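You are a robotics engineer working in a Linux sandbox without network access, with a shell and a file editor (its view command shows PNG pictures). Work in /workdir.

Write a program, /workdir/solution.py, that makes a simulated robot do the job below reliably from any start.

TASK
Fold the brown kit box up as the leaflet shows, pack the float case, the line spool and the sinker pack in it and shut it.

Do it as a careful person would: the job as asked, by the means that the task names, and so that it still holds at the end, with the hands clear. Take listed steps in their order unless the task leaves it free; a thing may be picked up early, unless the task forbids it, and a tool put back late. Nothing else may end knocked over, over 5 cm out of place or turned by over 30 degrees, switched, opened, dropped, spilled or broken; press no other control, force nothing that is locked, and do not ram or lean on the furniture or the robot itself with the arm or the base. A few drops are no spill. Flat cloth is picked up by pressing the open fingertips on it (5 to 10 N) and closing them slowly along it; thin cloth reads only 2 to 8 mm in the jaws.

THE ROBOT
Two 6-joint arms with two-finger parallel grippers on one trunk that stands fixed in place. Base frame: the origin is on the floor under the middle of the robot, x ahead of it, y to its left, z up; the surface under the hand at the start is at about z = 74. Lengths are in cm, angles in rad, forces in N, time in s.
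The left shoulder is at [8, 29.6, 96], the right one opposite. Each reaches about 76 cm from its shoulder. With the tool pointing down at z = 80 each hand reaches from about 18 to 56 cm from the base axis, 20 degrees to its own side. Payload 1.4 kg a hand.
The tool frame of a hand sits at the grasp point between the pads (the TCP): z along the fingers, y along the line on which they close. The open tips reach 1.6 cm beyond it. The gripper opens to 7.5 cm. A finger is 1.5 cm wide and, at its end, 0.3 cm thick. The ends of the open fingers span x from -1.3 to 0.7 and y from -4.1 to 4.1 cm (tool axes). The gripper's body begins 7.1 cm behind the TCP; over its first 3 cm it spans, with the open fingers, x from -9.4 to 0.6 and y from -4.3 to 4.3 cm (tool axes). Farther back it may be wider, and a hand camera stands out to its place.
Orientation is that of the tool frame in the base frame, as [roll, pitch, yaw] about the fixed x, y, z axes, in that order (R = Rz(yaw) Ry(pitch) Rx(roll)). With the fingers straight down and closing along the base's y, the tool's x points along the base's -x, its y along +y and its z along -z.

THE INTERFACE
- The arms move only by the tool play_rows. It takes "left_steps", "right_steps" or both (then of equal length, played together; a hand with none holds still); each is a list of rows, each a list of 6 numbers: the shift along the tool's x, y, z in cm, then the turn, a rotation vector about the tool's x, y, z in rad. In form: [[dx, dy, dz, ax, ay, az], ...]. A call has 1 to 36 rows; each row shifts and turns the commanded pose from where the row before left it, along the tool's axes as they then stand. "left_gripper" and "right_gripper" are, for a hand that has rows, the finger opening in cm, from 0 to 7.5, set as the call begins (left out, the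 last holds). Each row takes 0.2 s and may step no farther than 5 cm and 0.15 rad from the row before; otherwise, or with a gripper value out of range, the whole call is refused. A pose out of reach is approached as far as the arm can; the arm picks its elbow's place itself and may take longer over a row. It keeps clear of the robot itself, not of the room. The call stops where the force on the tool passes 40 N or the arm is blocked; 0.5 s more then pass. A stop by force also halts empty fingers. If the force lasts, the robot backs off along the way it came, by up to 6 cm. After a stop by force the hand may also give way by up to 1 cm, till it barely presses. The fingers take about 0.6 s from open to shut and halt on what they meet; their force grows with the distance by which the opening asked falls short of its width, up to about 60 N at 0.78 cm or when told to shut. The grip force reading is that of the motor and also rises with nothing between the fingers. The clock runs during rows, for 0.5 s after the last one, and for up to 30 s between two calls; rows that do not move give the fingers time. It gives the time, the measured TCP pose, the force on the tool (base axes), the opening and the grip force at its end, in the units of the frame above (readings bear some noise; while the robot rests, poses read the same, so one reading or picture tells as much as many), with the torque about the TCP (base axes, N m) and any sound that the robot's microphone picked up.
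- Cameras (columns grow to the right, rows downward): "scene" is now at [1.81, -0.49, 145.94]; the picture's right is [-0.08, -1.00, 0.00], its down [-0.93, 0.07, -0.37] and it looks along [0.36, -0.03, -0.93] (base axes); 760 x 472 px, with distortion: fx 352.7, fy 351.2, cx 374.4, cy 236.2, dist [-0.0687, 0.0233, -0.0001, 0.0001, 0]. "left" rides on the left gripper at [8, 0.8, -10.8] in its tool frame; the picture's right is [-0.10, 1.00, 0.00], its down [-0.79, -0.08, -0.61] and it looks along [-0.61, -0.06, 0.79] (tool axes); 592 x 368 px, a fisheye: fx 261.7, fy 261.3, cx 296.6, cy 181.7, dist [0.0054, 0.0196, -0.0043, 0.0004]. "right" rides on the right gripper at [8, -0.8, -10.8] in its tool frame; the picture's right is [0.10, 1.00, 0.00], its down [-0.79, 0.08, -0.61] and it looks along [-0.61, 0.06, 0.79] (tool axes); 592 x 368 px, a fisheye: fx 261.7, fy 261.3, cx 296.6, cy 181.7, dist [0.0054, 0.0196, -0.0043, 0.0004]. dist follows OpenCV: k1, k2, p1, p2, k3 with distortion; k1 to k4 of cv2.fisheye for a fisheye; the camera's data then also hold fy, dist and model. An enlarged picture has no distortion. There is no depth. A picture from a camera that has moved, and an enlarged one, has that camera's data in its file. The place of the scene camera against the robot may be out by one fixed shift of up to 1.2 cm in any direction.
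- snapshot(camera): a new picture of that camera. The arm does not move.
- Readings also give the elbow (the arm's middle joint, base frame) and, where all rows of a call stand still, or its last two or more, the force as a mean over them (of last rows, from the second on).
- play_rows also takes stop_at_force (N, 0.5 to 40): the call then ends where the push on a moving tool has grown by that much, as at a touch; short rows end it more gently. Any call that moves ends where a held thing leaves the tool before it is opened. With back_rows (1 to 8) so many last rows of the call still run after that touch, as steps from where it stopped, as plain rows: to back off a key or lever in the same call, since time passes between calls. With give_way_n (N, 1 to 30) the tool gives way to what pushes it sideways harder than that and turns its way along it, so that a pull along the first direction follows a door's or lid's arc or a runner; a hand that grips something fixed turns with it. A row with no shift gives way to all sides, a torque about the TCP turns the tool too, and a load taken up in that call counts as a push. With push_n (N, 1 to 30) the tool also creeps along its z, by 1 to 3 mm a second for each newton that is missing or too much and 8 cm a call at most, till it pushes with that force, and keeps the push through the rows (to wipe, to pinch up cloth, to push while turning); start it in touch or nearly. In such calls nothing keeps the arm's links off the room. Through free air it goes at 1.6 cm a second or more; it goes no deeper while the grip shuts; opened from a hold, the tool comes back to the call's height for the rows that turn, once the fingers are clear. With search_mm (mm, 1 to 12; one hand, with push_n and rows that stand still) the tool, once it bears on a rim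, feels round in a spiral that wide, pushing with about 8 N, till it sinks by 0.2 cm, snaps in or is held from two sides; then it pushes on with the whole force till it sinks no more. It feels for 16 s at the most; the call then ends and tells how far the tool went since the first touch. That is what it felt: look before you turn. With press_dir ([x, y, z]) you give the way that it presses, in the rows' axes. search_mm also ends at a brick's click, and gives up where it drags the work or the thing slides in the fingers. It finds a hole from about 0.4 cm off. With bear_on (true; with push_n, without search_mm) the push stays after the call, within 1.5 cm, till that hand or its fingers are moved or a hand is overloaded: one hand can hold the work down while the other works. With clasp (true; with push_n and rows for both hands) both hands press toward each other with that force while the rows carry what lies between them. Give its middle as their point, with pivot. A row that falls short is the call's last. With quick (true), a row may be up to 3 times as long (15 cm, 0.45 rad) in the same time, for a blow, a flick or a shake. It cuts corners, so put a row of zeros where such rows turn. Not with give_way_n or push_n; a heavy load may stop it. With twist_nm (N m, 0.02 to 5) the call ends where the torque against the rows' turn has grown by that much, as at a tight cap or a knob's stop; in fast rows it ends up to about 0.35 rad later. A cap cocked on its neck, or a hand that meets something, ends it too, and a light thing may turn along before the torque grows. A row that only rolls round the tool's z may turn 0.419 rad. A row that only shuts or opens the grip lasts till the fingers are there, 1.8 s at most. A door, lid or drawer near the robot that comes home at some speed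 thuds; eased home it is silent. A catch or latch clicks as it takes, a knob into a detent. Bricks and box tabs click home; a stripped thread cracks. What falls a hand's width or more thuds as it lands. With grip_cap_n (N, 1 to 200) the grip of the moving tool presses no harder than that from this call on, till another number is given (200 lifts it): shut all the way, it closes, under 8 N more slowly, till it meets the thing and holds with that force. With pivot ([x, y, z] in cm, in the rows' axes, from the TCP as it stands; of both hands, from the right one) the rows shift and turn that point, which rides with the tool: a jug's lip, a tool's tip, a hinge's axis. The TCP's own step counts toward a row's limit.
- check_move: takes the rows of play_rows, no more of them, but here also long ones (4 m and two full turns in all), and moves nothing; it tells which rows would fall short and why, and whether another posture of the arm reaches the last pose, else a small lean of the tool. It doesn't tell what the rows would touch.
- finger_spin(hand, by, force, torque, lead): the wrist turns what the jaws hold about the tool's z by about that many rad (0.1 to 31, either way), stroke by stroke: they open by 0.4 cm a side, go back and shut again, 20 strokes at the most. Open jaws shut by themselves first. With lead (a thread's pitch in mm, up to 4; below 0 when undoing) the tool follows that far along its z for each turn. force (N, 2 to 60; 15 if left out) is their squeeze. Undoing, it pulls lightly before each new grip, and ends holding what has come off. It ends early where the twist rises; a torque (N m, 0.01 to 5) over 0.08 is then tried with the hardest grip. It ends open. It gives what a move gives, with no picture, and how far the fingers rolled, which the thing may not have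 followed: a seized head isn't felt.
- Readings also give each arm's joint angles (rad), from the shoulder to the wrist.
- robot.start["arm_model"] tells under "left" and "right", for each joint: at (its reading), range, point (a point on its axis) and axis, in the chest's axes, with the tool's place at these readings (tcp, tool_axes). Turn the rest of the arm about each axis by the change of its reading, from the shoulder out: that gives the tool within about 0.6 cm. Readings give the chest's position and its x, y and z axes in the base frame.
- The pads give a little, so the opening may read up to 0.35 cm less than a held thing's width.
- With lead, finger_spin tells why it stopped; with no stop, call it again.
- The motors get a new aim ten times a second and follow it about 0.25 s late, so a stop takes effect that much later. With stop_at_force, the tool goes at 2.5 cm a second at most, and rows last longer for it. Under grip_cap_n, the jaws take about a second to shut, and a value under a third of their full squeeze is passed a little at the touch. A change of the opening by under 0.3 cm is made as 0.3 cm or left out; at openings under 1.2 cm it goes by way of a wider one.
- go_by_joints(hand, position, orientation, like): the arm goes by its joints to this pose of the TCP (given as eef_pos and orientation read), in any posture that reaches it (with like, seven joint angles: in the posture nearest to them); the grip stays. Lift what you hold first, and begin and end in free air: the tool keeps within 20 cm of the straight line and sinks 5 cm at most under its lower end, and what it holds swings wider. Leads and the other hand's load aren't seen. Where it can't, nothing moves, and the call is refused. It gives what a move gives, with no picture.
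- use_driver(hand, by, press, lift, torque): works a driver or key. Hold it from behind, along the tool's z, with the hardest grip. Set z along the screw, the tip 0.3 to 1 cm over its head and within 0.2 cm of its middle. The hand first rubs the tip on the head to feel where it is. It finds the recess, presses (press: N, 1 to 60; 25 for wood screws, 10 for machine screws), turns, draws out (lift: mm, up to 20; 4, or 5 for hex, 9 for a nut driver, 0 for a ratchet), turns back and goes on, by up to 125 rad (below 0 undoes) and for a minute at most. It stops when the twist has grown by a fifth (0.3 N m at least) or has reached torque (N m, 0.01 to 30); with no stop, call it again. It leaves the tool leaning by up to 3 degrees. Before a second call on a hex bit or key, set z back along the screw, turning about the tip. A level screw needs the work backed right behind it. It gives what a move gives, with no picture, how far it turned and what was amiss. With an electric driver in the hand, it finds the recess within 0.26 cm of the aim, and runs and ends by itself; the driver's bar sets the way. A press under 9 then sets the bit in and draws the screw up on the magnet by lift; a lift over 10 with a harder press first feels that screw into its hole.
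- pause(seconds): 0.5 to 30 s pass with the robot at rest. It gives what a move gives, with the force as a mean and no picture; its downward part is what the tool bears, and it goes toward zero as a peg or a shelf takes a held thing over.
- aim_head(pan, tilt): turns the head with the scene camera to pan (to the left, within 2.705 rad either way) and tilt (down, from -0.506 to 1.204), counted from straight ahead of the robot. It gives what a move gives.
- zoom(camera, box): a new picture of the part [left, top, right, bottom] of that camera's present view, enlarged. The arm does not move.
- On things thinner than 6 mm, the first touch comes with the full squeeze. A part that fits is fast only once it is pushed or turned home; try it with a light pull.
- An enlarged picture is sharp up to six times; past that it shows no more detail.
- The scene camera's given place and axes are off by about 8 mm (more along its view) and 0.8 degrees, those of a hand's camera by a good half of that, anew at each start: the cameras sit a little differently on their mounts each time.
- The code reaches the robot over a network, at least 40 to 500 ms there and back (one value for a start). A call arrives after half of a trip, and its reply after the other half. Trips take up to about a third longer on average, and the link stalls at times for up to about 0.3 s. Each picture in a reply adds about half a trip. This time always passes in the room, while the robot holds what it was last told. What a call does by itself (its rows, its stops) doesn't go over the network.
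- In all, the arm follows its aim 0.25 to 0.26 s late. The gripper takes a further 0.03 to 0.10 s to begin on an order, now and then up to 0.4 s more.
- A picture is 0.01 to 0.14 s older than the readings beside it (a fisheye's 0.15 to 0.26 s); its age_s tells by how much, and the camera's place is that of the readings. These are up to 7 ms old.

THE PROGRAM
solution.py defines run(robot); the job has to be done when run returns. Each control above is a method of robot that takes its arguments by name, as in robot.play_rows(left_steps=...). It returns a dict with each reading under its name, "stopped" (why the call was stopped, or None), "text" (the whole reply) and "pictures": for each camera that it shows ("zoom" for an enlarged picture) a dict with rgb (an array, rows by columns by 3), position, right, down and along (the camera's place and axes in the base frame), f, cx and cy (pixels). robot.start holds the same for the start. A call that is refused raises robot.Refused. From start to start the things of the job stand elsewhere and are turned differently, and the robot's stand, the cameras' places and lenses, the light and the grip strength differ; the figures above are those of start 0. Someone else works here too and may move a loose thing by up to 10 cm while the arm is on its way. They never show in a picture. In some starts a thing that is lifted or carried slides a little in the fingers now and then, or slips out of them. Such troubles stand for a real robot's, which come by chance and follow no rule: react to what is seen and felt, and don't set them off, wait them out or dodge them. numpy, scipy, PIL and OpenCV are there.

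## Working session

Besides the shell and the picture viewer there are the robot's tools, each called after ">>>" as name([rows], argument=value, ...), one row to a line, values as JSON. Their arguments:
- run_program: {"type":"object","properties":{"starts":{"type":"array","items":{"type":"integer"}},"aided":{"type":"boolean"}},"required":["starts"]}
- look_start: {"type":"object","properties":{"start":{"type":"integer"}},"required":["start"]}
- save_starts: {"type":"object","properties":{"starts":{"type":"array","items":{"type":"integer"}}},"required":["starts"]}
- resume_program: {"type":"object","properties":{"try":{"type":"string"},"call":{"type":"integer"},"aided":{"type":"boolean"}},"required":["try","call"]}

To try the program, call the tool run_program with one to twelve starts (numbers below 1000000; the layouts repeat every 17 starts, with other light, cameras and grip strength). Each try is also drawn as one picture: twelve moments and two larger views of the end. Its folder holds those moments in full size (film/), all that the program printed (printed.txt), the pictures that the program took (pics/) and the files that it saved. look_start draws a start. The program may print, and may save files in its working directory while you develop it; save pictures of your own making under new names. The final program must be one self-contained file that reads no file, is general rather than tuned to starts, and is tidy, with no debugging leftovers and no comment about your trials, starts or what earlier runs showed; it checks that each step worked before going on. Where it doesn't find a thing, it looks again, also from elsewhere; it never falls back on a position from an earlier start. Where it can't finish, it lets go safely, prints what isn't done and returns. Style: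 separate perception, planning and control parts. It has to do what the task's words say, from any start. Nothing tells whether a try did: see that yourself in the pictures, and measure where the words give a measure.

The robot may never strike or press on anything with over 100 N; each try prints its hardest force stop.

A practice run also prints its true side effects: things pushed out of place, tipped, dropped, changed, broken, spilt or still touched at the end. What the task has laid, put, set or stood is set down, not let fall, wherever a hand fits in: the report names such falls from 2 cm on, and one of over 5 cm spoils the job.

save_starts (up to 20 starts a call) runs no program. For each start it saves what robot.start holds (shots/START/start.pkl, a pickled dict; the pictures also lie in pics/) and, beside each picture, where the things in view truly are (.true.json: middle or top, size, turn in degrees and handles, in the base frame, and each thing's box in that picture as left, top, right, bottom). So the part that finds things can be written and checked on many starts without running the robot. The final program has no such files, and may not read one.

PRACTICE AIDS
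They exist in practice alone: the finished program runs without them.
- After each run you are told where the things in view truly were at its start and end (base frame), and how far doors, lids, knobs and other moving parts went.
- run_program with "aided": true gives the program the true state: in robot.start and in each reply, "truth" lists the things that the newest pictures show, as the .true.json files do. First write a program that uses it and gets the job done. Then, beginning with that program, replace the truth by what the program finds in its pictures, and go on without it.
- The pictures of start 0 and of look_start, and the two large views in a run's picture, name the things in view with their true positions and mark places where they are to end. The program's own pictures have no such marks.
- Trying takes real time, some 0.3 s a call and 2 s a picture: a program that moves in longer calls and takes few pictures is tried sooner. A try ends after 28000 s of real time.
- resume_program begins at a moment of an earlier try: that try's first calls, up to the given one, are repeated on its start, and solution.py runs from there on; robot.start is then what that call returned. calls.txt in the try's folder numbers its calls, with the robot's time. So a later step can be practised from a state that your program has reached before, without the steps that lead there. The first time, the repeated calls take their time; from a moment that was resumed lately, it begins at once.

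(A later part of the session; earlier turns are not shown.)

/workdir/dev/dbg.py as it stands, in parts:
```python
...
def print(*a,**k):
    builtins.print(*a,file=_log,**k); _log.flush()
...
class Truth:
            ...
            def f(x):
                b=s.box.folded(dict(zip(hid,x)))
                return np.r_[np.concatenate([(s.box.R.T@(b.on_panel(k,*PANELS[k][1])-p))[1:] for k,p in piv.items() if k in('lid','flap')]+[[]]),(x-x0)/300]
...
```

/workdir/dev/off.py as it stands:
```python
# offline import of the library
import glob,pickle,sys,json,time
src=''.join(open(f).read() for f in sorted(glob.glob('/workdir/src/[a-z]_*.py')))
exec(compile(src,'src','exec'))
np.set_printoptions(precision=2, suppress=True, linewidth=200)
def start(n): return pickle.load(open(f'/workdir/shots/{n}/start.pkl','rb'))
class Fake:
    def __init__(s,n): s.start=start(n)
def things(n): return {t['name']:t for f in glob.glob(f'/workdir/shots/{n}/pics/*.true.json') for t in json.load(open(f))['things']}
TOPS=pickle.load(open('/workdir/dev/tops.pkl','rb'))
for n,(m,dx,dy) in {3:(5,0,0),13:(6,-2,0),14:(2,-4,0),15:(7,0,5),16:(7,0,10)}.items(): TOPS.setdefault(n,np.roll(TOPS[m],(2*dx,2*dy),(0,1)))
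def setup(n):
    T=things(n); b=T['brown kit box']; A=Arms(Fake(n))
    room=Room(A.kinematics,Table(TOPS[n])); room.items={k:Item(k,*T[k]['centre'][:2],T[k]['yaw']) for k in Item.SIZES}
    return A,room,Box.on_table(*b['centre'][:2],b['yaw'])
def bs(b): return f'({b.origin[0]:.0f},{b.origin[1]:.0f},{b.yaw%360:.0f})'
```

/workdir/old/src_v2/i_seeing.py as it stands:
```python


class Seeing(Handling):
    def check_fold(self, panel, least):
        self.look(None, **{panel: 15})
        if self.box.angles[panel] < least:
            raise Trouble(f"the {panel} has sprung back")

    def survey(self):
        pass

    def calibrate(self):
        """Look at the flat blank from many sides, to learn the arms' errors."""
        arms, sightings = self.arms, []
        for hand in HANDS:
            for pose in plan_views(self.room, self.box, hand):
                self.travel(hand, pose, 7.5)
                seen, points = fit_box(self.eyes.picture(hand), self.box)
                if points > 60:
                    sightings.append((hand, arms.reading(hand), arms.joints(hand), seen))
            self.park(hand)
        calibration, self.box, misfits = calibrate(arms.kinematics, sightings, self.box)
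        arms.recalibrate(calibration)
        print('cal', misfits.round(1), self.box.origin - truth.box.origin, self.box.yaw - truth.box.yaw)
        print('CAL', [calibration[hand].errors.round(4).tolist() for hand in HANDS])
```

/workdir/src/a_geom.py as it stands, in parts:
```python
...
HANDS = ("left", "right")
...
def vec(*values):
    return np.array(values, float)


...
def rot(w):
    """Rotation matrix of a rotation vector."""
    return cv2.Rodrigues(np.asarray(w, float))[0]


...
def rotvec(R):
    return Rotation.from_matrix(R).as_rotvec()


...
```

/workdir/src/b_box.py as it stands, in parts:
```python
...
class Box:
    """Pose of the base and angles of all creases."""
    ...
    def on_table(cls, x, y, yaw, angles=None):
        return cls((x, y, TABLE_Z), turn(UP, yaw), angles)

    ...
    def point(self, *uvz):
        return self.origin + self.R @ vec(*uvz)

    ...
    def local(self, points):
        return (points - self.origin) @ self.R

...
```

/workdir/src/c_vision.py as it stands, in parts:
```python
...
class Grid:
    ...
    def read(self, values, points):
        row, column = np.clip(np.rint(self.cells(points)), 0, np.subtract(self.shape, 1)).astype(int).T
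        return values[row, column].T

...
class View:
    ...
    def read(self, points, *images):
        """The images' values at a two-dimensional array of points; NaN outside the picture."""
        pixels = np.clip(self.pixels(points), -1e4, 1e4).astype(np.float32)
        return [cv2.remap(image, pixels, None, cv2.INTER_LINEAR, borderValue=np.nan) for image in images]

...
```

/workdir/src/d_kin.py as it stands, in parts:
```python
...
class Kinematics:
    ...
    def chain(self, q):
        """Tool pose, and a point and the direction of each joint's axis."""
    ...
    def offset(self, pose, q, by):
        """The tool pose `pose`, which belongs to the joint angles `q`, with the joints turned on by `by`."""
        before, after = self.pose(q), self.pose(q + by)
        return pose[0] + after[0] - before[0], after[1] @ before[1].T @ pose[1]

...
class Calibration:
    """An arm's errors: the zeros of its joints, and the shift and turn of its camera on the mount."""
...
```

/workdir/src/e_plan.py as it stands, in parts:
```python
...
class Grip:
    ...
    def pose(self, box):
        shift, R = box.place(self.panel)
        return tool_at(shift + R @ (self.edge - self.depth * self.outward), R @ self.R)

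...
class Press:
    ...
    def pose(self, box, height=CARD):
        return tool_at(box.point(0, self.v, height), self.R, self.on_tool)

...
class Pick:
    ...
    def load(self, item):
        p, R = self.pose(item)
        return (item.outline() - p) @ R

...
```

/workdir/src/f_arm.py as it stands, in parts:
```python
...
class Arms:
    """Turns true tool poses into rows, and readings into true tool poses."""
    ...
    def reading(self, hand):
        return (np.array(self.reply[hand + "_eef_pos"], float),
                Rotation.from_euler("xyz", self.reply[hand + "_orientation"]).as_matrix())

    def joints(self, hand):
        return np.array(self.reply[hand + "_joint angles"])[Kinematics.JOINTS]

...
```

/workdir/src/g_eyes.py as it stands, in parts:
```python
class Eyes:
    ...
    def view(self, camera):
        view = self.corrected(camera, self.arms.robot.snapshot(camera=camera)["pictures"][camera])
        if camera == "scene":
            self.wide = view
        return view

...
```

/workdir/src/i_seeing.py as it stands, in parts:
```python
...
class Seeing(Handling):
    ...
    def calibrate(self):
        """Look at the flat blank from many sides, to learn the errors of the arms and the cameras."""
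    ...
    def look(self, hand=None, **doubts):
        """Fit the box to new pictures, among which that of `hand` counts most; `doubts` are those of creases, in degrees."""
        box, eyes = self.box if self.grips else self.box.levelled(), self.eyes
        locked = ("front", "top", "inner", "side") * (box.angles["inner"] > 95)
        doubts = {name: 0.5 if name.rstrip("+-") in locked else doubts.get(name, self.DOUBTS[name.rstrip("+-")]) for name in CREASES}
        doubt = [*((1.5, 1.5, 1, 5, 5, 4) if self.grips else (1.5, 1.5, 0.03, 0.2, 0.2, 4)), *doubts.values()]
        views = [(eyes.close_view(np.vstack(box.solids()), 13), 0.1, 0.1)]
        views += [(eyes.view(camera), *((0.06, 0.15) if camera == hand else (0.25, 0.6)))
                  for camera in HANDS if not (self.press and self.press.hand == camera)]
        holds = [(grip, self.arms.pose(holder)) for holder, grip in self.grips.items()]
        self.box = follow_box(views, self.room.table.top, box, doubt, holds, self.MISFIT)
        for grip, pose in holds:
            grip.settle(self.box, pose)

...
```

>>> run_program(starts=[3,0,8,15], aided=true)

```text
start 3: the program ran to its end; ended at 100 s after 46 calls; force stops 0; side effects: none; picture: runs/053_start3/film.png
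truly, at the start (base frame, cm): brown kit box middle [42.4, -0.3, 74.1], turned 169.0 degrees; float case middle [44.1, 27.2, 74.9], turned 6.0 degrees; brown kit box inside top [42.4, -0.4, 74.3], turned 169.0 degrees; line spool middle [57.7, 24.4, 74.8], turned -103.0 degrees; sinker pack middle [47.7, -41.4, 74.9], turned -96.0 degrees; brown kit box right back ear middle [29.3, -8.5, 74.1], turned to 0.0 degrees (shut 90.0, open 0.0); brown kit box back wall middle [40.3, -10.8, 74.1], turned to -0.0 degrees (shut 90.0, open 0.0); brown kit box right lid wing middle [28.2, -19.1, 74.1], turned to 0.0 degrees (shut 90.0, open 0.0); brown kit box right side middle [31.4, 2.0, 74.1], turned to 0.0 degrees (shut 90.0, open 0.0); brown kit box lid middle [38.2, -20.8, 74.1], turned to 0.0 degrees (shut 90.0, open 0.0); brown kit box left back ear middle [51.3, -13.0, 74.1], turned to 0.0 degrees (shut 90.0, open 0.0); brown kit box left lid wing middle [48.1, -23.1, 74.1], turned to 0.0 degrees (shut 90.0, open 0.0); brown kit box lid flap middle [36.3, -30.3, 74.1], turned to 0.0 degrees (shut 90.0, open 0.0); brown kit box left side middle [53.4, -2.5, 74.1], turned to 0.0 degrees (shut 90.0, open 0.0); brown kit box right front ear middle [33.6, 12.5, 74.1], turned to -0.0 degrees (shut 90.0, open 0.0); brown kit box front wall middle [44.5, 10.2, 74.1], turned to -0.0 degrees (shut 90.0, open 0.0)
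truly, at the end (base frame, cm): brown kit box middle [42.4, -0.3, 74.1], turned 169.0 degrees; float case middle [44.1, 27.2, 74.9], turned 6.0 degrees; brown kit box inside top [42.4, -0.4, 74.3], turned 169.0 degrees; line spool middle [57.7, 24.4, 74.8], turned -103.0 degrees; sinker pack middle [47.7, -41.4, 74.9], turned -96.0 degrees; brown kit box lid flap middle [36.3, -30.3, 74.1], turned to 0.0 degrees (shut 90.0, open 0.0); brown kit box right lid wing middle [28.2, -19.1, 74.1], turned to 0.0 degrees (shut 90.0, open 0.0); brown kit box lid middle [38.2, -20.8, 74.1], turned to 0.0 degrees (shut 90.0, open 0.0); brown kit box left lid wing middle [48.1, -23.1, 74.1], turned to 0.0 degrees (shut 90.0, open 0.0); brown kit box right front ear middle [33.6, 12.5, 74.1], turned to -0.0 degrees (shut 90.0, open 0.0); brown kit box right back ear middle [29.3, -8.5, 74.1], turned to 0.0 degrees (shut 90.0, open 0.0); brown kit box inner wall middle [45.7, 15.9, 74.1], turned to -0.0 degrees (shut 90.0, open 0.0); brown kit box back wall middle [40.3, -10.8, 74.1], turned to -0.0 degrees (shut 90.0, open 0.0); brown kit box wall top middle [45.1, 13.1, 74.1], turned to -0.0 degrees (shut 90.0, open 0.0)
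truly, parts that move: brown kit box right back ear turns from 90 (shut) to 0 (open) degrees: 0 at the start, 0 to 0 on the way, 0 at the end; brown kit box back wall turns from 90 (shut) to 0 (open) degrees: -0 at the start, -0 to -0 on the way, -0 at the end; brown kit box right lid wing turns from 90 (shut) to 0 (open) degrees: 0 at the start, 0 to 0 on the way, 0 at the end; brown kit box right side turns from 90 (shut) to 0 (open) degrees: 0 at the start, 0 to 0 on the way, 0 at the end; brown kit box lid turns from 90 (shut) to 0 (open) degrees: 0 at the start, 0 to 0 on the way, 0 at the end; brown kit box left back ear turns from 90 (shut) to 0 (open) degrees: 0 at the start, 0 to 0 on the way, 0 at the end; brown kit box left lid wing turns from 90 (shut) to 0 (open) degrees: 0 at the start, 0 to 0 on the way, 0 at the end; brown kit box lid flap turns from 90 (shut) to 0 (open) degrees: 0 at the start, 0 to 0 on the way, 0 at the end

start 0: the program ran to its end; ended at 116 s after 52 calls; force stops 0; side effects: sinker pack was let fall 4 cm into its place; picture: runs/053_start0/film.png
truly, at the start (base frame, cm): brown kit box middle [31.6, 10.2, 74.1], turned -153.0 degrees; float case middle [36.0, 37.2, 74.9], turned -15.0 degrees; brown kit box inside top [31.7, 10.1, 74.3], turned -153.0 degrees; line spool middle [48.9, 38.9, 74.8], turned -88.0 degrees; sinker pack middle [33.6, -32.0, 74.9], turned -76.0 degrees; brown kit box right back ear middle [26.4, -4.3, 74.1], turned to 0.0 degrees (shut 90.0, open 0.0); brown kit box right side middle [21.6, 5.2, 74.1], turned to -0.0 degrees (shut 90.0, open 0.0); brown kit box back wall middle [36.4, 0.6, 74.1], turned to -0.0 degrees (shut 90.0, open 0.0); brown kit box right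 lid wing middle [32.1, -13.3, 74.1], turned to 0.0 degrees (shut 90.0, open 0.0); brown kit box left front ear middle [36.9, 24.9, 74.1], turned to -0.0 degrees (shut 90.0, open 0.0); brown kit box wall top middle [25.6, 22.4, 74.1], turned to -0.0 degrees (shut 90.0, open 0.0); brown kit box front wall middle [26.8, 19.8, 74.1], turned to -0.0 degrees (shut 90.0, open 0.0); brown kit box inner wall middle [24.3, 24.9, 74.1], turned to -0.0 degrees (shut 90.0, open 0.0); brown kit box lid middle [41.0, -8.5, 74.1], turned to 0.0 degrees (shut 90.0, open 0.0); brown kit box left side middle [41.7, 15.2, 74.1], turned to 0.0 degrees (shut 90.0, open 0.0); brown kit box right front ear middle [16.8, 14.8, 74.1], turned to -0.0 degrees (shut 90.0, open 0.0)
truly, at the end (base frame, cm): brown kit box middle [31.6, 10.2, 74.1], turned -153.0 degrees; float case middle [36.0, 37.2, 74.9], turned -15.0 degrees; brown kit box inside top [31.7, 10.1, 74.3], turned -153.0 degrees; line spool middle [48.9, 38.9, 74.8], turned -88.0 degrees; sinker pack middle [33.2, -38.5, 74.9], turned 173.0 degrees; brown kit box inner wall middle [24.3, 24.9, 74.1], turned to -0.0 degrees (shut 90.0, open 0.0); brown kit box wall top middle [25.6, 22.4, 74.1], turned to -0.0 degrees (shut 90.0, open 0.0); brown kit box left front ear middle [36.9, 24.9, 74.1], turned to -0.0 degrees (shut 90.0, open 0.0); brown kit box front wall middle [26.8, 19.8, 74.1], turned to -0.0 degrees (shut 90.0, open 0.0); brown kit box right front ear middle [16.8, 14.8, 74.1], turned to -0.0 degrees (shut 90.0, open 0.0); yellow core pin middle [36.0, -70.9, 75.5], turned -90.0 degrees; brown kit box left side middle [41.7, 15.2, 74.1], turned to 0.0 degrees (shut 90.0, open 0.0); brown kit box right lid wing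 middle [32.1, -13.3, 74.1], turned to 0.0 degrees (shut 90.0, open 0.0); blue core pin middle [36.0, -75.3, 75.5], turned -90.0 degrees; brown kit box lid flap middle [45.4, -17.2, 74.1], turned to 0.0 degrees (shut 90.0, open 0.0); brown kit box right side middle [21.6, 5.2, 74.1], turned to -0.0 degrees (shut 90.0, open 0.0)
truly, parts that move: brown kit box right back ear turns from 90 (shut) to 0 (open) degrees: 0 at the start, 0 to 0 on the way, 0 at the end; brown kit box right side turns from 90 (shut) to 0 (open) degrees: -0 at the start, -0 to -0 on the way, -0 at the end; brown kit box back wall turns from 90 (shut) to 0 (open) degrees: -0 at the start, -0 to -0 on the way, -0 at the end; brown kit box right lid wing turns from 90 (shut) to 0 (open) degrees: 0 at the start, 0 to 0 on the way, 0 at the end; brown kit box left front ear turns from 90 (shut) to 0 (open) degrees: -0 at the start, -0 to -0 on the way, -0 at the end; brown kit box wall top turns from 90 (shut) to 0 (open) degrees: -0 at the start, -0 to -0 on the way, -0 at the end; brown kit box front wall turns from 90 (shut) to 0 (open) degrees: -0 at the start, -0 to -0 on the way, -0 at the end; brown kit box inner wall turns from 90 (shut) to 0 (open) degrees: -0 at the start, -0 to -0 on the way, -0 at the end

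start 8: the program ran to its end; ended at 89 s after 46 calls; force stops 0; side effects: none; picture: runs/053_start8/film.png
truly, at the start (base frame, cm): brown kit box middle [51.2, 12.1, 74.1], turned -168.0 degrees; float case middle [49.0, 35.9, 74.9], turned 14.0 degrees; brown kit box inside top [51.2, 12.0, 74.3], turned -168.0 degrees; line spool middle [61.7, 38.6, 74.8], turned -75.0 degrees; sinker pack middle [51.8, -31.8, 74.9], turned -78.0 degrees; brown kit box right back ear middle [42.4, -0.6, 74.1], turned to 0.0 degrees (shut 90.0, open 0.0); brown kit box right side middle [40.2, 9.9, 74.1], turned to 0.0 degrees (shut 90.0, open 0.0); brown kit box right lid wing middle [45.5, -10.7, 74.1], turned to 0.0 degrees (shut 90.0, open 0.0); brown kit box right front ear middle [38.1, 20.4, 74.1], turned to -0.0 degrees (shut 90.0, open 0.0); brown kit box back wall middle [53.3, 1.6, 74.1], turned to -0.0 degrees (shut 90.0, open 0.0); brown kit box lid middle [55.4, -8.4, 74.1], turned to 0.0 degrees (shut 90.0, open 0.0); brown kit box lid flap middle [57.4, -17.9, 74.1], turned to 0.0 degrees (shut 90.0, open 0.0); brown kit box front wall middle [49.0, 22.6, 74.1], turned to -0.0 degrees (shut 90.0, open 0.0); brown kit box wall top middle [48.5, 25.5, 74.1], turned to -0.0 degrees (shut 90.0, open 0.0); brown kit box inner wall middle [47.9, 28.3, 74.1], turned to -0.0 degrees (shut 90.0, open 0.0); brown kit box left back ear middle [64.3, 3.9, 74.1], turned to 0.0 degrees (shut 90.0, open 0.0)
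truly, at the end (base frame, cm): brown kit box middle [51.2, 12.1, 74.1], turned -168.0 degrees; float case middle [49.0, 35.9, 74.9], turned 14.0 degrees; brown kit box inside top [51.2, 12.0, 74.3], turned -168.0 degrees; line spool middle [61.7, 38.6, 74.8], turned -75.0 degrees; sinker pack middle [51.8, -31.8, 74.9], turned -78.0 degrees; brown kit box right front ear middle [38.1, 20.4, 74.1], turned to -0.0 degrees (shut 90.0, open 0.0); brown kit box inner wall middle [47.9, 28.3, 74.1], turned to -0.0 degrees (shut 90.0, open 0.0); brown kit box wall top middle [48.5, 25.5, 74.1], turned to -0.0 degrees (shut 90.0, open 0.0); brown kit box front wall middle [49.0, 22.6, 74.1], turned to -0.0 degrees (shut 90.0, open 0.0); brown kit box right side middle [40.2, 9.9, 74.1], turned to 0.0 degrees (shut 90.0, open 0.0); yellow core pin middle [51.0, -70.9, 75.5], turned -90.0 degrees
truly, parts that move: brown kit box right back ear turns from 90 (shut) to 0 (open) degrees: 0 at the start, 0 to 0 on the way, 0 at the end; brown kit box right side turns from 90 (shut) to 0 (open) degrees: 0 at the start, 0 to 0 on the way, 0 at the end; brown kit box right lid wing turns from 90 (shut) to 0 (open) degrees: 0 at the start, 0 to 0 on the way, 0 at the end; brown kit box right front ear turns from 90 (shut) to 0 (open) degrees: -0 at the start, -0 to -0 on the way, -0 at the end; brown kit box back wall turns from 90 (shut) to 0 (open) degrees: -0 at the start, -0 to -0 on the way, -0 at the end; brown kit box lid turns from 90 (shut) to 0 (open) degrees: 0 at the start, 0 to 0 on the way, 0 at the end; brown kit box lid flap turns from 90 (shut) to 0 (open) degrees: 0 at the start, 0 to 0 on the way, 0 at the end; brown kit box front wall turns from 90 (shut) to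 0 (open) degrees: -0 at the start, -0 to -0 on the way, -0 at the end

start 15: the program ran to its end; ended at 100 s after 46 calls; force stops 0; side effects: none; picture: runs/053_start15/film.png
truly, at the start (base frame, cm): brown kit box middle [45.2, -8.1, 74.1], turned -11.0 degrees; float case middle [40.7, 35.2, 74.9], turned -9.0 degrees; brown kit box inside top [45.3, -8.0, 74.3], turned -11.0 degrees; line spool middle [57.0, 37.2, 74.8], turned -108.0 degrees; sinker pack middle [45.0, -32.9, 74.9], turned -81.0 degrees; brown kit box left side middle [34.2, -6.0, 74.1], turned to -0.0 degrees (shut 90.0, open 0.0); brown kit box left lid wing middle [39.3, 14.7, 74.1], turned to 0.0 degrees (shut 90.0, open 0.0); brown kit box left front ear middle [32.2, -16.6, 74.1], turned to -0.0 degrees (shut 90.0, open 0.0); brown kit box left back ear middle [36.3, 4.5, 74.1], turned to 0.0 degrees (shut 90.0, open 0.0); brown kit box lid middle [49.2, 12.4, 74.1], turned to 0.0 degrees (shut 90.0, open 0.0); brown kit box front wall middle [43.2, -18.7, 74.1], turned to -0.0 degrees (shut 90.0, open 0.0); brown kit box lid flap middle [51.0, 22.0, 74.1], turned to 0.0 degrees (shut 90.0, open 0.0); brown kit box wall top middle [42.7, -21.5, 74.1], turned to -0.0 degrees (shut 90.0, open 0.0); brown kit box back wall middle [47.3, 2.4, 74.1], turned to -0.0 degrees (shut 90.0, open 0.0); brown kit box inner wall middle [42.1, -24.3, 74.1], turned to -0.0 degrees (shut 90.0, open 0.0); brown kit box right side middle [56.2, -10.3, 74.1], turned to -0.0 degrees (shut 90.0, open 0.0)
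truly, at the end (base frame, cm): brown kit box middle [45.2, -8.1, 74.1], turned -11.0 degrees; float case middle [40.7, 35.2, 74.9], turned -9.0 degrees; brown kit box inside top [45.3, -8.0, 74.3], turned -11.0 degrees; line spool middle [57.0, 37.2, 74.8], turned -108.0 degrees; sinker pack middle [45.0, -32.9, 74.9], turned -81.0 degrees; brown kit box inner wall middle [42.1, -24.3, 74.1], turned to -0.0 degrees (shut 90.0, open 0.0); brown kit box left front ear middle [32.2, -16.6, 74.1], turned to -0.0 degrees (shut 90.0, open 0.0); brown kit box wall top middle [42.7, -21.5, 74.1], turned to -0.0 degrees (shut 90.0, open 0.0); brown kit box front wall middle [43.2, -18.7, 74.1], turned to -0.0 degrees (shut 90.0, open 0.0); brown kit box left lid wing middle [39.3, 14.7, 74.1], turned to 0.0 degrees (shut 90.0, open 0.0); brown kit box lid flap middle [51.0, 22.0, 74.1], turned to 0.0 degrees (shut 90.0, open 0.0); yellow core pin middle [46.0, -70.9, 75.5], turned -90.0 degrees; brown kit box right front ear middle [54.2, -20.8, 74.1], turned to -0.0 degrees (shut 90.0, open 0.0)
truly, parts that move: brown kit box left side turns from 90 (shut) to 0 (open) degrees: -0 at the start, -0 to -0 on the way, -0 at the end; brown kit box left lid wing turns from 90 (shut) to 0 (open) degrees: 0 at the start, 0 to 0 on the way, 0 at the end; brown kit box left front ear turns from 90 (shut) to 0 (open) degrees: -0 at the start, -0 to -0 on the way, -0 at the end; brown kit box left back ear turns from 90 (shut) to 0 (open) degrees: 0 at the start, 0 to 0 on the way, 0 at the end; brown kit box lid turns from 90 (shut) to 0 (open) degrees: 0 at the start, 0 to 0 on the way, 0 at the end; brown kit box front wall turns from 90 (shut) to 0 (open) degrees: -0 at the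 start, -0 to -0 on the way, -0 at the end; brown kit box lid flap turns from 90 (shut) to 0 (open) degrees: 0 at the start, 0 to 0 on the way, 0 at the end; brown kit box wall top turns from 90 (shut) to 0 (open) degrees: -0 at the start, -0 to -0 on the way, -0 at the end
```

```bash
cd /workdir; cat > dev/brief.sh <<'E'
#!/bin/bash
# brief.sh RUN : logs without the per-call lines
for d in /workdir/runs/$1*; do echo "--- $(basename $d)"; grep -v '^  #' $d/log.txt | grep -v '^  item.*True' | cut -c1-${2:-150}; done
E
chmod +x dev/brief.sh; dev/brief.sh 053 190
```

```text
--- 053_start0
== 0 find the things #0 0s (0.0,0.0,0)  B[31.7 10.2]207
 cal misfits [1.3 1.4 1.0 2.3 1.5 1.5 0.8 2.2 3.2 2.1 1.5 1.8 1.0 1.9] err [-0.6 -1.5 0.0][0 0 4]  [-4.6 0.4 0.6 2.7 -1.5 -1.3] [3.2 -0.1 0.0 -5.3 0.4 -1.6]
  item #42 line s 0.02 False true [48.9 38.9 74.8] -88.0
== 1 make room for folding #43 88s (31.5,11.8,210)  B[31.6 10.2]207
File "solution.py", line 2265, in attempt
File "solution.py", line 2142, in clear_space
File "solution.py", line 2124, in move_item
File "solution.py", line 1652, in approach
File "solution.py", line 1838, in look
TypeError: can't multiply sequence by non-int of type 'numpy.bool'

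END 52 116s cpu 7  B[31.6 10.2]207
--- 053_start15
== 0 find the things #0 0s (0.0,0.0,0)  B[45.2 -8.1]349
 cal misfits [1.8 1.6 3.0 1.4 1.3 1.1 1.1 0.9 1.6 1.4 1.3 0.9 2.1 1.3] err [-1.1 0.1 0.0][0 0 0] B-5 L+6 [0.3 -0.2 1.3 2.1 3.1 1.9] [0.2 0.4 0.5 1.0 -0.3 1.5]
== 1 make room for folding #42 86s (44.1,-7.8,349) B=5 L=-7 B[45.2 -8.1]349
== 2 fold side wall +1 #42 86s (44.1,-7.8,349) B=5 L=-7 B[45.2 -8.1]349
File "solution.py", line 1947, in hold_flap
File "solution.py", line 1922, in raise_lid
File "solution.py", line 1727, in hold_down
File "solution.py", line 1652, in approach
File "solution.py", line 1838, in look
TypeError: can't multiply sequence by non-int of type 'numpy.bool'

END 46 100s cpu 7 B=4 L=-5 B[45.2 -8.1]349
--- 053_start3
== 0 find the things #0 0s (0.0,0.0,0)  B[42.4 -0.3]169
 cal misfits [1.8 1.8 0.6 1.7 2.0 2.5 2.1 0.9 1.4 1.4 1.8 1.9 2.0 0.8] err [0.4 0.3 0.0][0 0 -0]  [0.5 0.3 0.5 -0.5 0.8 -2.0] [-0.5 -0.4 1.1 -0.2 -0.5 -3.8]
== 1 make room for folding #42 82s (42.0,-0.5,168)  B[42.4 -0.3]169
== 2 fold side wall +1 #42 82s (42.0,-0.5,168)  B[42.4 -0.3]169
File "solution.py", line 1947, in hold_flap
File "solution.py", line 1922, in raise_lid
File "solution.py", line 1727, in hold_down
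File "solution.py", line 1652, in approach
File "solution.py", line 1838, in look
TypeError: can't multiply sequence by non-int of type 'numpy.bool'

END 46 100s cpu 7  B[42.4 -0.3]169
--- 053_start8
== 0 find the things #0 0s (0.0,0.0,0)  B[51.2 12.1]191
 cal misfits [2.9 1.6 2.9 3.4 1.1 1.4 1.7 1.1 1.4 1.2 2.3 1.8 2.0 1.7] err [-0.9 -0.5 0.0][0 0 1]  [-2.6 0.2 -0.5 0.1 -2.7 2.2] [1.2 -0.4 0.9 -4.7 1.3 -1.7]
== 1 make room for folding #42 75s (52.0,12.8,193)  B[51.2 12.1]191
== 2 fold side wall +1 #42 75s (52.0,12.8,193)  B[51.2 12.1]191
File "solution.py", line 1947, in hold_flap
File "solution.py", line 1922, in raise_lid
File "solution.py", line 1727, in hold_down
File "solution.py", line 1652, in approach
File "solution.py", line 1838, in look
TypeError: can't multiply sequence by non-int of type 'numpy.bool'

END 46 89s cpu 7  B[51.2 12.1]191
```

```bash
cd /workdir; sed -i 's/locked = ("front", "top", "inner", "side") \* (box.angles\["inner"\] > 95)/locked = ("front", "top", "inner", "side") if box.angles["inner"] > 95 else ()/' src/i_seeing.py
cat >> dev/off.py <<'E'
def unplain(o):
    if isinstance(o,dict): return {k:unplain(v) for k,v in o.items()}
    if isinstance(o,(tuple,list)) and o and isinstance(o[0],str) and o[0] in ('Box','Grip','Item','Press','Pick'):
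        if o[0]=='Box': return Box(*o[1:])
        g=object.__new__(globals()[o[0]]); g.__dict__.update(o[1]); return g
    if isinstance(o,(tuple,list)): return type(o)(unplain(v) for v in o)
    return o
def fmt(v,n=1): return '['+' '.join(f'{x:.{n}f}' for x in v)+']'
def rundir(tag): return glob.glob('/workdir/runs/'+tag)[0]
E
cat > dev/t30.py <<'E'
exec(open('/workdir/dev/off.py').read())
for n in (0,3,8,15):
    S,box,t=unplain(pickle.load(open(rundir(f'053_start{n}')+'/cal.pkl','rb'))); K=Arms(Fake(n)).kinematics; t=Box.on_table(*t.origin[:2],t.yaw)
    print(n,'scene err',fmt(t.local(box.origin)),round((box.yaw-t.yaw+180)%360-180,1))
    for b,d in ((t,(.01,.01,1e-4)),(box,(2,2,.03)),(box,(.8,.8,.014))):
        c,p,m=calibrate(K,S,b,d)
        print('  ',fmt(t.local(p.origin)),round((p.yaw-t.yaw+180)%360-180,1),*[fmt(np.degrees(c[h].zeros))+fmt(c[h].errors[6:9])+fmt(np.degrees(c[h].errors[9:])) for h in HANDS],round((m**2).sum()))
E
python3 dev/t30.py
```

```text
0 scene err [-0.8 0.3 0.0] 0.3
   [-0.0 0.0 0.0] 0.0 [-2.0 0.8 -2.0 4.8 -1.7 -2.3][-0.4 0.2 0.8][-0.7 0.4 -0.0] [1.5 -1.9 4.5 -7.9 0.7 0.4][0.4 -0.0 -1.1][-0.2 -0.1 0.0] 318
   [-0.6 -1.5 0.0] 3.9 [-4.6 0.4 0.6 2.7 -1.5 -1.3][-0.1 0.1 0.3][-0.2 0.1 -0.0] [3.2 -0.1 0.0 -5.3 0.4 -1.6][0.2 -0.1 -0.5][0.1 -0.2 -0.0] 44
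   [-0.6 -1.4 0.0] 3.7 [-4.6 0.4 0.4 2.8 -1.5 -1.3][-0.1 0.1 0.3][-0.3 0.1 -0.0] [3.1 -0.1 0.1 -5.3 0.4 -1.6][0.2 -0.1 -0.5][0.1 -0.2 -0.0] 45
3 scene err [0.1 0.3 0.0] -0.2
   [0.0 -0.0 0.0] -0.0 [-0.0 0.4 0.1 -0.3 0.8 -2.0][-0.2 -0.2 0.5][-0.1 -0.4 0.1] [-0.4 0.2 -0.3 0.6 -0.4 -4.2][-0.1 0.5 0.3][0.1 -0.5 -0.1] 60
   [0.4 0.3 0.0] -0.5 [0.5 0.3 0.5 -0.5 0.8 -2.0][-0.2 -0.3 0.5][-0.1 -0.4 0.1] [-0.5 -0.4 1.1 -0.2 -0.5 -3.8][-0.1 0.5 0.1][0.0 -0.6 -0.1] 41
   [0.4 0.3 0.0] -0.5 [0.5 0.3 0.5 -0.5 0.8 -1.9][-0.2 -0.3 0.4][-0.1 -0.4 0.1] [-0.5 -0.3 1.1 -0.2 -0.5 -3.8][-0.1 0.5 0.1][0.0 -0.6 -0.1] 41
8 scene err [-1.1 -0.3 0.0] 0.2
   [-0.0 0.0 0.0] 0.0 [-1.5 -0.3 0.7 -0.4 -2.8 1.8][0.5 -0.6 -0.5][-0.1 -0.1 0.0] [1.3 -0.9 3.1 -6.3 2.0 -0.4][0.2 0.0 -0.1][-0.0 0.0 -0.0] 198
   [-0.9 -0.5 0.0] 1.4 [-2.6 0.2 -0.5 0.1 -2.7 2.2][0.5 -0.6 -0.3][-0.1 0.0 0.0] [1.2 -0.4 0.9 -4.7 1.3 -1.7][-0.0 -0.1 0.6][0.4 -0.0 -0.0] 56
   [-0.9 -0.4 0.0] 1.4 [-2.5 0.2 -0.6 0.1 -2.7 2.2][0.5 -0.6 -0.3][-0.1 0.0 0.0] [1.1 -0.5 1.0 -4.8 1.3 -1.7][-0.0 -0.1 0.6][0.4 -0.0 -0.0] 57
15 scene err [0.4 0.4 0.0] 0.2
   [-0.0 0.0 0.0] -0.0 [-0.0 0.8 -1.2 3.2 3.1 1.5][-0.5 0.1 0.2][-0.4 -0.6 -0.0] [-0.8 1.1 -1.1 1.6 -0.4 0.7][-0.6 0.5 0.8][0.3 0.1 -0.0] 130
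   [-1.1 0.1 0.0] 0.1 [0.3 -0.2 1.3 2.1 3.1 1.9][-0.4 0.1 -0.1][-0.3 -0.7 -0.0] [0.2 0.4 0.5 1.0 -0.3 1.5][-0.6 0.4 0.6][-0.0 0.1 -0.0] 35
   [-1.1 0.1 0.0] 0.1 [0.3 -0.2 1.2 2.1 3.1 1.9][-0.4 0.1 -0.1][-0.3 -0.7 -0.0] [0.2 0.4 0.4 1.0 -0.3 1.5][-0.6 0.4 0.6][-0.0 0.1 -0.0] 35
```

```bash
cd /workdir; cat > dev/t31.py <<'E'
exec(open('/workdir/dev/off.py').read())
for n in (0,8):
    S,box,t=unplain(pickle.load(open(rundir(f'053_start{n}')+'/cal.pkl','rb'))); K=Arms(Fake(n)).kinematics; t=Box.on_table(*t.origin[:2],t.yaw)
    print(n,start(n)['chest position'],start(n)['chest axes'])
    for h,read,q,seen in S:
        D=t.R@seen.R.T; f=lambda p:t.origin+D@(p-seen.origin)
        print(h[0],fmt(q,2),'tcp',fmt(read[0],0),'dp',fmt(f(read[0])-read[0]),'dw',fmt(np.degrees(rotvec(D))),'tool',fmt(np.degrees(read[1].T@rotvec(D))))
E
python3 dev/t31.py
```

```text
0 [-0.01, 0.0, 95.98] [[1.0, 0.0004, 0.0], [-0.0004, 1.0, 0.0], [0.0, 0.0, 1.0]]
l [0.95 0.63 1.87 0.50 2.35 -1.86] tcp [42 6 85] dp [1.2 1.3 -1.3] dw [2.8 3.6 -0.4] tool [2.5 -2.1 3.2]
l [0.90 0.85 1.16 1.16 1.73 -0.80] tcp [37 0 85] dp [0.6 1.4 -0.7] dw [2.3 3.3 -0.4] tool [3.5 1.8 1.1]
l [0.60 -0.01 2.54 0.34 1.84 -0.74] tcp [29 23 83] dp [0.3 1.0 -0.9] dw [1.2 4.0 -0.9] tool [3.5 1.8 1.6]
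l [-0.16 0.74 1.79 1.31 1.08 -0.62] tcp [28 28 83] dp [0.6 -0.2 0.5] dw [-2.0 2.4 0.7] tool [2.8 1.1 -0.9]
l [0.04 0.25 2.31 0.62 1.17 0.13] tcp [28 22 82] dp [0.1 0.2 -0.1] dw [-1.4 3.1 -0.3] tool [1.1 3.1 -0.9]
l [0.73 0.65 1.70 0.65 1.12 0.99] tcp [29 -5 83] dp [0.3 1.3 -0.5] dw [1.5 3.4 -0.6] tool [-2.1 2.9 -1.2]
l [0.32 0.03 2.63 0.08 0.87 1.35] tcp [26 9 87] dp [0.1 0.5 -0.7] dw [-0.2 3.4 -1.0] tool [-2.2 2.1 -1.7]
r [0.45 0.28 2.44 -0.24 1.44 -1.66] tcp [43 -15 83] dp [-0.8 0.1 2.4] dw [1.5 -5.5 0.8] tool [5.3 0.8 -2.0]
r [0.87 0.96 0.97 1.18 1.32 -1.60] tcp [38 8 83] dp [-0.4 1.3 0.5] dw [3.6 -4.2 0.7] tool [5.1 1.0 -2.0]
r [0.98 0.86 1.52 0.84 2.39 -0.61] tcp [39 -6 83] dp [-1.6 1.2 0.1] dw [3.5 -3.2 0.5] tool [2.6 -2.5 3.1]
r [0.53 0.20 2.22 0.52 1.47 -0.01] tcp [30 -14 83] dp [-0.7 0.5 0.8] dw [2.2 -5.7 0.9] tool [0.9 -5.9 -1.6]
r [0.15 0.43 1.99 0.68 0.86 1.01] tcp [36 -12 88] dp [-1.2 -0.3 0.4] dw [0.4 -6.9 0.8] tool [-3.6 -3.1 -5.1]
r [0.32 0.97 0.94 1.32 0.99 1.03] tcp [45 -4 89] dp [-1.0 -0.0 0.2] dw [1.3 -6.0 0.7] tool [-3.6 -3.0 -3.9]
r [0.59 0.23 2.57 -0.19 1.04 1.72] tcp [26 -2 84] dp [-1.5 0.2 1.4] dw [2.4 -5.8 0.3] tool [-5.0 -0.2 -3.9]
8 [-0.01, -0.0, 95.99] [[1.0, 0.0004, 0.0], [-0.0004, 1.0, 0.0], [0.0, 0.0, 1.0]]
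l [0.48 0.78 1.26 0.89 1.49 -1.88] tcp [53 8 86] dp [-0.2 1.6 0.0] dw [-2.0 1.7 3.0] tool [-0.4 -1.9 -3.5]
l [0.29 0.08 2.53 0.04 1.75 -1.16] tcp [38 28 83] dp [-0.9 0.7 -0.3] dw [-3.7 0.1 1.3] tool [0.6 -2.5 -3.0]
l [0.86 0.72 1.69 0.27 2.22 -0.94] tcp [46 3 84] dp [-0.7 1.2 -0.9] dw [-2.7 1.2 1.0] tool [1.4 -1.4 -2.5]
l [0.77 0.79 1.52 1.26 2.29 0.09] tcp [35 16 86] dp [-1.5 0.1 -0.7] dw [-2.2 -0.9 4.1] tool [2.5 0.8 -4.0]
l [-0.15 0.85 1.50 0.87 0.82 0.17] tcp [45 24 82] dp [-0.1 0.4 1.5] dw [-2.9 0.7 2.6] tool [3.1 -0.3 -2.5]
l [0.15 0.28 2.08 0.55 1.17 1.48] tcp [39 14 88] dp [0.3 0.1 1.4] dw [-2.9 1.1 2.5] tool [0.9 2.3 -3.2]
l [-0.01 1.02 0.93 1.17 0.81 1.78] tcp [57 16 90] dp [0.8 0.9 1.5] dw [-2.8 1.1 2.3] tool [0.2 2.9 -2.5]
r [0.62 0.49 2.09 -0.18 1.56 -1.85] tcp [49 -4 85] dp [-0.4 1.0 1.3] dw [0.9 -4.9 0.1] tool [3.9 2.6 -1.5]
r [0.34 0.98 1.10 0.58 1.50 -1.81] tcp [64 -13 83] dp [-0.1 0.8 0.7] dw [-0.2 -5.0 0.6] tool [4.1 2.4 -1.7]
r [0.73 1.21 0.82 0.93 2.37 -0.96] tcp [54 -6 83] dp [-0.3 0.6 0.0] dw [1.0 -3.8 0.7] tool [3.5 -0.5 1.8]
r [0.89 0.75 1.69 0.33 2.18 -0.68] tcp [43 -3 81] dp [-0.2 0.9 0.1] dw [1.4 -4.5 0.4] tool [4.2 -1.7 1.1]
r [0.46 1.20 0.81 0.94 0.80 0.29] tcp [46 4 82] dp [-0.6 0.9 -0.8] dw [0.4 -5.7 0.7] tool [1.0 -3.5 -4.5]
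r [0.23 0.87 1.37 0.67 0.91 1.29] tcp [50 -6 85] dp [-0.7 0.6 -0.6] dw [-0.5 -5.9 1.0] tool [-3.1 -2.5 -4.6]
r [0.85 0.66 1.82 -0.10 1.28 1.79] tcp [35 16 86] dp [-0.8 1.0 0.4] dw [1.6 -4.7 0.2] tool [-3.9 -0.8 -3.0]
```

```bash
cd /workdir; cat > dev/t32.py <<'E'
exec(open('/workdir/dev/off.py').read())
for n in (0,3,8,15):
  S,box,t=unplain(pickle.load(open(rundir(f'053_start{n}')+'/cal.pkl','rb'))); A=Arms(Fake(n)); K=A.kinematics; t=Box.on_table(*t.origin[:2],t.yaw)
  for h in HANDS:
   for name,extra in (('none',[1e-4]*6),('shift',[3]*3+[1e-5]*3),('both',[3]*3+[.02]*3)):
    sp=np.r_[Calibration.SPREAD,extra]; b0=K[h].points[0]
    def mis(x):
        c=Calibration(K[h],x[:12]); rows=[]; Rb=rot(x[15:18])
        for hh,read,q,seen in S:
            if hh!=h: continue
            s,D=c.view(read,q); s,D=b0+Rb@(s-b0)+x[12:15],Rb@D; near=vec(*t.local(read[0])[:2],0)
            rows+=[(s+D@seen.point(*near)-t.point(*near))/.15,np.degrees(rotvec(D@seen.R@t.R.T))/.4]
        return np.concatenate(rows+[x/sp])
    r=least_squares(mis,0*sp,x_scale=sp); x=r.x
    e0=K[h].offset(A.reading(h),A.joints(h),x[:6])[0]-A.reading(h)[0]
    print(n,h[0],name,f'{(r.fun[:-18]**2).sum():.0f}+{(r.fun[-18:]**2).sum():.0f}',fmt(np.degrees(x[:6])),fmt(x[6:9]),'shift',fmt(x[12:15]),fmt(np.degrees(x[15:])),'startposeerr',fmt(e0))
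E
python3 dev/t32.py
```

```text
0 l none 58+25 [-2.1 1.0 -2.2 4.8 -1.8 -2.4] [-0.4 0.2 0.8] shift [0.0 0.0 -0.0] [0.0 -0.0 0.0] startposeerr [-0.9 0.8 0.8]
0 l shift 10+3 [-0.3 0.2 0.6 2.9 -1.5 -0.9] [0.0 0.1 0.2] shift [1.6 0.3 -0.2] [0.0 -0.0 0.0] startposeerr [-1.5 0.1 -0.0]
0 l both 6+3 [-0.1 0.2 0.6 3.0 -1.8 -0.8] [0.0 0.1 0.2] shift [1.6 0.3 -0.4] [0.3 -0.4 0.1] startposeerr [-1.6 -0.1 -0.0]
0 r none 236+39 [1.7 -2.1 4.5 -7.4 0.9 0.3] [0.4 -0.1 -1.0] shift [-0.0 -0.0 0.0] [-0.0 -0.0 0.0] startposeerr [0.2 1.3 -1.0]
0 r shift 20+7 [-0.1 0.4 -0.2 -5.7 0.5 -1.2] [0.2 -0.1 -0.4] shift [-2.6 -0.2 0.3] [-0.0 -0.0 -0.0] startposeerr [1.9 1.6 -0.4]
0 r both 9+8 [-0.0 0.6 -0.3 -5.6 0.0 -0.9] [0.2 -0.2 -0.5] shift [-2.6 -0.2 0.1] [-0.4 -0.7 -0.0] startposeerr [1.7 1.7 -0.5]
3 l none 26+5 [0.0 0.4 0.2 -0.3 0.8 -2.0] [-0.3 -0.2 0.5] shift [0.0 -0.0 0.0] [0.0 -0.0 -0.0] startposeerr [-0.1 0.4 -0.2]
3 l shift 19+6 [-0.2 0.4 1.1 -1.2 0.8 -2.2] [-0.2 -0.2 0.5] shift [0.1 -0.3 0.4] [0.0 -0.0 0.0] startposeerr [-0.1 0.5 -0.6]
3 l both 8+6 [-0.1 0.8 1.1 -0.9 0.0 -1.9] [-0.1 -0.2 0.4] shift [0.3 -0.3 0.1] [0.4 -1.1 0.1] startposeerr [0.0 0.2 -0.8]
3 r none 32+7 [-0.5 0.2 -0.3 0.5 -0.4 -4.1] [-0.1 0.5 0.2] shift [0.0 0.0 0.0] [-0.0 -0.0 -0.0] startposeerr [0.1 -0.4 0.1]
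3 r shift 14+8 [-0.3 -0.3 1.2 -0.3 -0.4 -3.9] [-0.1 0.5 0.1] shift [0.7 0.1 0.0] [-0.0 -0.0 -0.0] startposeerr [-0.3 -0.5 -0.3]
3 r both 12+8 [-0.1 -0.1 1.1 -0.1 -0.7 -3.8] [-0.0 0.5 -0.0] shift [0.7 0.1 -0.1] [-0.3 -0.4 -0.1] startposeerr [-0.4 -0.4 -0.3]
8 l none 50+11 [-1.5 -0.2 0.6 -0.4 -2.7 2.0] [0.6 -0.6 -0.5] shift [-0.0 0.0 -0.0] [0.0 -0.0 0.0] startposeerr [-0.2 -0.2 -0.3]
8 l shift 34+9 [-0.9 -0.0 -0.5 0.3 -2.7 2.5] [0.6 -0.5 -0.4] shift [-0.2 0.6 -0.2] [0.0 -0.0 0.0] startposeerr [0.2 -0.3 0.1]
8 l both 14+12 [-0.3 0.8 -0.4 0.2 -3.1 2.8] [0.6 -0.4 -0.6] shift [-0.1 0.7 -0.5] [0.4 -1.2 0.3] startposeerr [0.6 -0.6 -0.5]
8 r none 137+17 [1.5 -1.2 3.3 -6.0 2.1 -0.4] [0.3 0.0 0.0] shift [-0.0 -0.0 -0.0] [-0.0 -0.0 0.0] startposeerr [0.5 0.9 -1.0]
8 r shift 18+8 [0.0 -0.6 0.5 -4.3 1.4 -1.6] [-0.1 -0.1 0.6] shift [-1.9 0.2 -0.2] [-0.0 -0.0 -0.0] startposeerr [1.4 0.7 -0.2]
8 r both 9+8 [0.1 0.7 0.3 -4.5 1.1 -1.2] [-0.1 -0.1 0.6] shift [-1.9 0.1 -0.1] [0.0 -1.0 0.0] startposeerr [1.4 1.0 -0.8]
15 l none 68+11 [-0.1 1.0 -1.3 3.0 3.0 1.3] [-0.5 0.1 0.1] shift [0.0 -0.0 -0.0] [0.0 -0.0 0.0] startposeerr [-0.3 1.0 0.1]
15 l shift 18+10 [0.3 -0.5 1.2 2.5 3.1 1.7] [-0.4 0.1 -0.2] shift [1.1 -0.4 -0.4] [0.0 -0.0 -0.0] startposeerr [-1.2 1.1 -0.0]
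15 l both 10+10 [0.2 -0.4 1.2 2.7 2.6 2.0] [-0.4 0.2 -0.3] shift [1.2 -0.3 -0.5] [0.4 -0.7 -0.2] startposeerr [-1.3 1.0 -0.1]
15 r none 55+13 [-0.8 1.1 -1.0 1.3 -0.5 0.7] [-0.6 0.5 0.7] shift [0.0 0.0 0.0] [-0.0 -0.0 -0.0] startposeerr [0.1 -0.3 -0.1]
15 r shift 14+7 [-0.0 0.3 0.6 1.0 -0.3 1.4] [-0.6 0.4 0.5] shift [1.1 -0.1 -0.2] [-0.0 -0.0 -0.0] startposeerr [-0.6 -0.2 -0.3]
15 r both 9+7 [0.0 0.9 0.3 1.1 -0.5 1.6] [-0.6 0.4 0.4] shift [1.0 -0.2 -0.2] [0.0 -0.7 0.0] startposeerr [-0.6 -0.1 -0.5]
```

```bash
cd /workdir; cat > dev/t33.py <<'E'
exec(open('/workdir/dev/off.py').read())
for n in (0,3,8,15):
  S,box,t=unplain(pickle.load(open(rundir(f'053_start{n}')+'/cal.pkl','rb'))); A=Arms(Fake(n)); K=A.kinematics
  for h in HANDS:
    d=np.array([K[h].pose(q)[0]-read[0] for hh,read,q,_ in S if hh==h])
    print(n,h,start(n)['arm_model'][h]['point'][0],fmt(d.mean(0),2),fmt(d.std(0),2), fmt(K[h].chain(A.joints(h))[1][2]), start(n)[h+'_elbow'])
E
python3 dev/t33.py
```

```text
0 left [6.0, 30.0, -4.09] [0.00 -0.01 -0.00] [0.02 0.02 0.01] [10.8 29.0 122.2] [10.91, 29.01, 122.2]
0 right [6.0, -30.0, -4.09] [-0.02 0.01 -0.04] [0.03 0.03 0.02] [14.2 -21.3 120.4] [14.29, -21.21, 120.42]
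3 left [6.0, 30.0, -4.09] [-0.02 0.03 -0.02] [0.01 0.03 0.02] [9.5 32.5 122.3] [9.5, 32.39, 122.3]
3 right [6.0, -30.0, -4.09] [0.01 0.04 -0.00] [0.03 0.03 0.02] [15.5 -23.6 120.6] [15.49, -23.59, 120.7]
8 left [6.0, 30.0, -4.09] [0.00 0.02 -0.01] [0.02 0.03 0.03] [14.1 39.2 120.3] [14.1, 39.2, 120.31]
8 right [6.0, -30.0, -4.09] [-0.02 0.01 -0.03] [0.03 0.02 0.02] [13.8 -22.0 120.7] [13.8, -22.0, 120.71]
15 left [6.0, 30.0, -4.09] [0.01 0.02 0.00] [0.02 0.02 0.03] [16.6 25.9 120.7] [16.6, 25.9, 120.69]
15 right [6.0, -30.0, -4.09] [0.01 0.01 -0.01] [0.03 0.03 0.03] [16.3 -22.7 120.2] [16.21, -22.69, 120.19]
```

```bash
cd /workdir; cat > dev/t32.py <<'E'
exec(open('/workdir/dev/off.py').read())
F=[]
for d in sorted(glob.glob('/workdir/runs/*/cal.pkl')):
  n=int(d.split('start')[1].split('/')[0])
  if n in [f[0] for f in F] or n>16: continue
  S,box,t=unplain(pickle.load(open(d,'rb'))); A=Arms(Fake(n)); K=A.kinematics; t=Box.on_table(*t.origin[:2],t.yaw)
  for h in HANDS:
    sp=np.r_[.008,.012,.012,.05,.05,.05,[.35]*3,[.006]*3,[3]*3,.02,.02,1e-4]; b0=K[h].points[0]
    def true(x,read,q,K=K[h],b0=b0):
        p,R=K.offset(read,q,x[:6]); Rb=rot(x[15:18]); return b0+Rb@(p-b0)+x[12:15],Rb@R
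    def mis(x):
        rows=[]
        for hh,read,q,seen in S:
            if hh!=h: continue
            p,R=true(x,read,q); D=R@rot(x[9:12])@read[1].T; C=vec(8,0,-10.8); s=p+R@(C+x[6:9])-D@(read[0]+read[1]@C); near=vec(*t.local(read[0])[:2],0)
            rows+=[(s+D@seen.point(*near)-t.point(*near))/.15,np.degrees(rotvec(D@seen.R@t.R.T))/.4]
        return np.concatenate(rows+[x/sp])
    r=least_squares(mis,0*sp,x_scale=sp); x=r.x; F.append((n,K[h],x,true))
    print(n,h[0],f'{(r.fun[:-18]**2).sum():.0f}+{(r.fun[-18:]**2).sum():.0f}',fmt(np.degrees(x[:6])),fmt(x[6:9]),fmt(np.degrees(x[9:12])),'shift',fmt(x[12:15]),fmt(np.degrees(x[15:17])))
def err(q): return np.array([true(x,K.pose(q),q)[0]-K.pose(q)[0] for n,K,x,true in F])
for q in ([0,.5,1.7,.95,1.57,0],[0,0,1.57,1.57,1.57,0],[0,.8,1.5,.85,1.57,0],[0,.3,2,.3,1.57,0]):
    e=err(vec(*q)); print(q,fmt(F[0][1].pose(vec(*q))[0]),fmt(e.mean(0),2),fmt(e.std(0),2))
E
python3 dev/t32.py
```

```text
Traceback (most recent call last):
  File "/workdir/dev/t32.py", line 6, in <module>
    S,box,t=unplain(pickle.load(open(d,'rb'))); A=Arms(Fake(n)); K=A.kinematics; t=Box.on_table(*t.origin[:2],t.yaw)
    ^^^^^^^
ValueError: too many values to unpack (expected 3)
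```

```bash
cd /workdir; for f in runs/0[0-4]*/cal.pkl runs/05[0-2]*/cal.pkl; do [ -f $f ] && mv $f ${f%.pkl}_old.pkl; done; python3 dev/t32.py
```

```text
0 l 6+4 [-0.2 0.2 0.5 3.1 -1.8 -0.8] [0.0 0.1 0.2] [-0.0 0.0 -0.0] shift [1.6 0.3 -0.4] [0.3 -0.5]
0 r 10+8 [-0.1 0.4 -0.1 -5.6 0.0 -0.9] [0.2 -0.2 -0.5] [-0.1 -0.1 0.0] shift [-2.6 -0.2 0.1] [-0.5 -0.6]
15 l 11+11 [0.3 -0.1 0.8 2.9 2.6 1.9] [-0.4 0.2 -0.3] [-0.3 -0.6 -0.1] shift [1.1 -0.3 -0.6] [0.3 -0.8]
15 r 9+8 [0.0 0.7 0.4 1.2 -0.5 1.5] [-0.6 0.4 0.4] [-0.0 0.1 -0.1] shift [1.0 -0.1 -0.3] [-0.1 -0.5]
3 l 9+7 [-0.1 0.6 0.8 -0.7 -0.0 -1.9] [-0.2 -0.2 0.4] [-0.0 -0.4 0.1] shift [0.2 -0.3 0.0] [0.4 -1.0]
3 r 12+9 [-0.1 0.0 0.8 0.0 -0.7 -3.8] [-0.0 0.5 0.0] [0.0 -0.6 -0.2] shift [0.6 0.0 -0.1] [-0.3 -0.5]
8 l 15+13 [-0.5 0.6 -0.2 0.1 -3.1 2.9] [0.6 -0.4 -0.6] [0.2 -0.0 0.0] shift [-0.0 0.8 -0.5] [0.5 -1.1]
8 r 10+8 [0.1 0.4 0.3 -4.4 1.1 -1.2] [-0.1 -0.1 0.6] [0.2 -0.1 -0.0] shift [-1.9 0.2 -0.2] [-0.0 -0.9]
[0, 0.5, 1.7, 0.95, 1.57, 0] [39.4 30.0 85.6] [-0.02 -0.06 -0.14] [0.21 0.17 0.10]
[0, 0, 1.57, 1.57, 1.57, 0] [28.1 30.0 104.4] [-0.03 -0.10 -0.22] [0.29 0.14 0.09]
[0, 0.8, 1.5, 0.85, 1.57, 0] [44.6 30.0 78.5] [0.01 -0.04 -0.10] [0.19 0.20 0.12]
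[0, 0.3, 2, 0.3, 1.57, 0] [46.7 30.0 86.5] [-0.06 -0.05 -0.08] [0.24 0.17 0.73]
```

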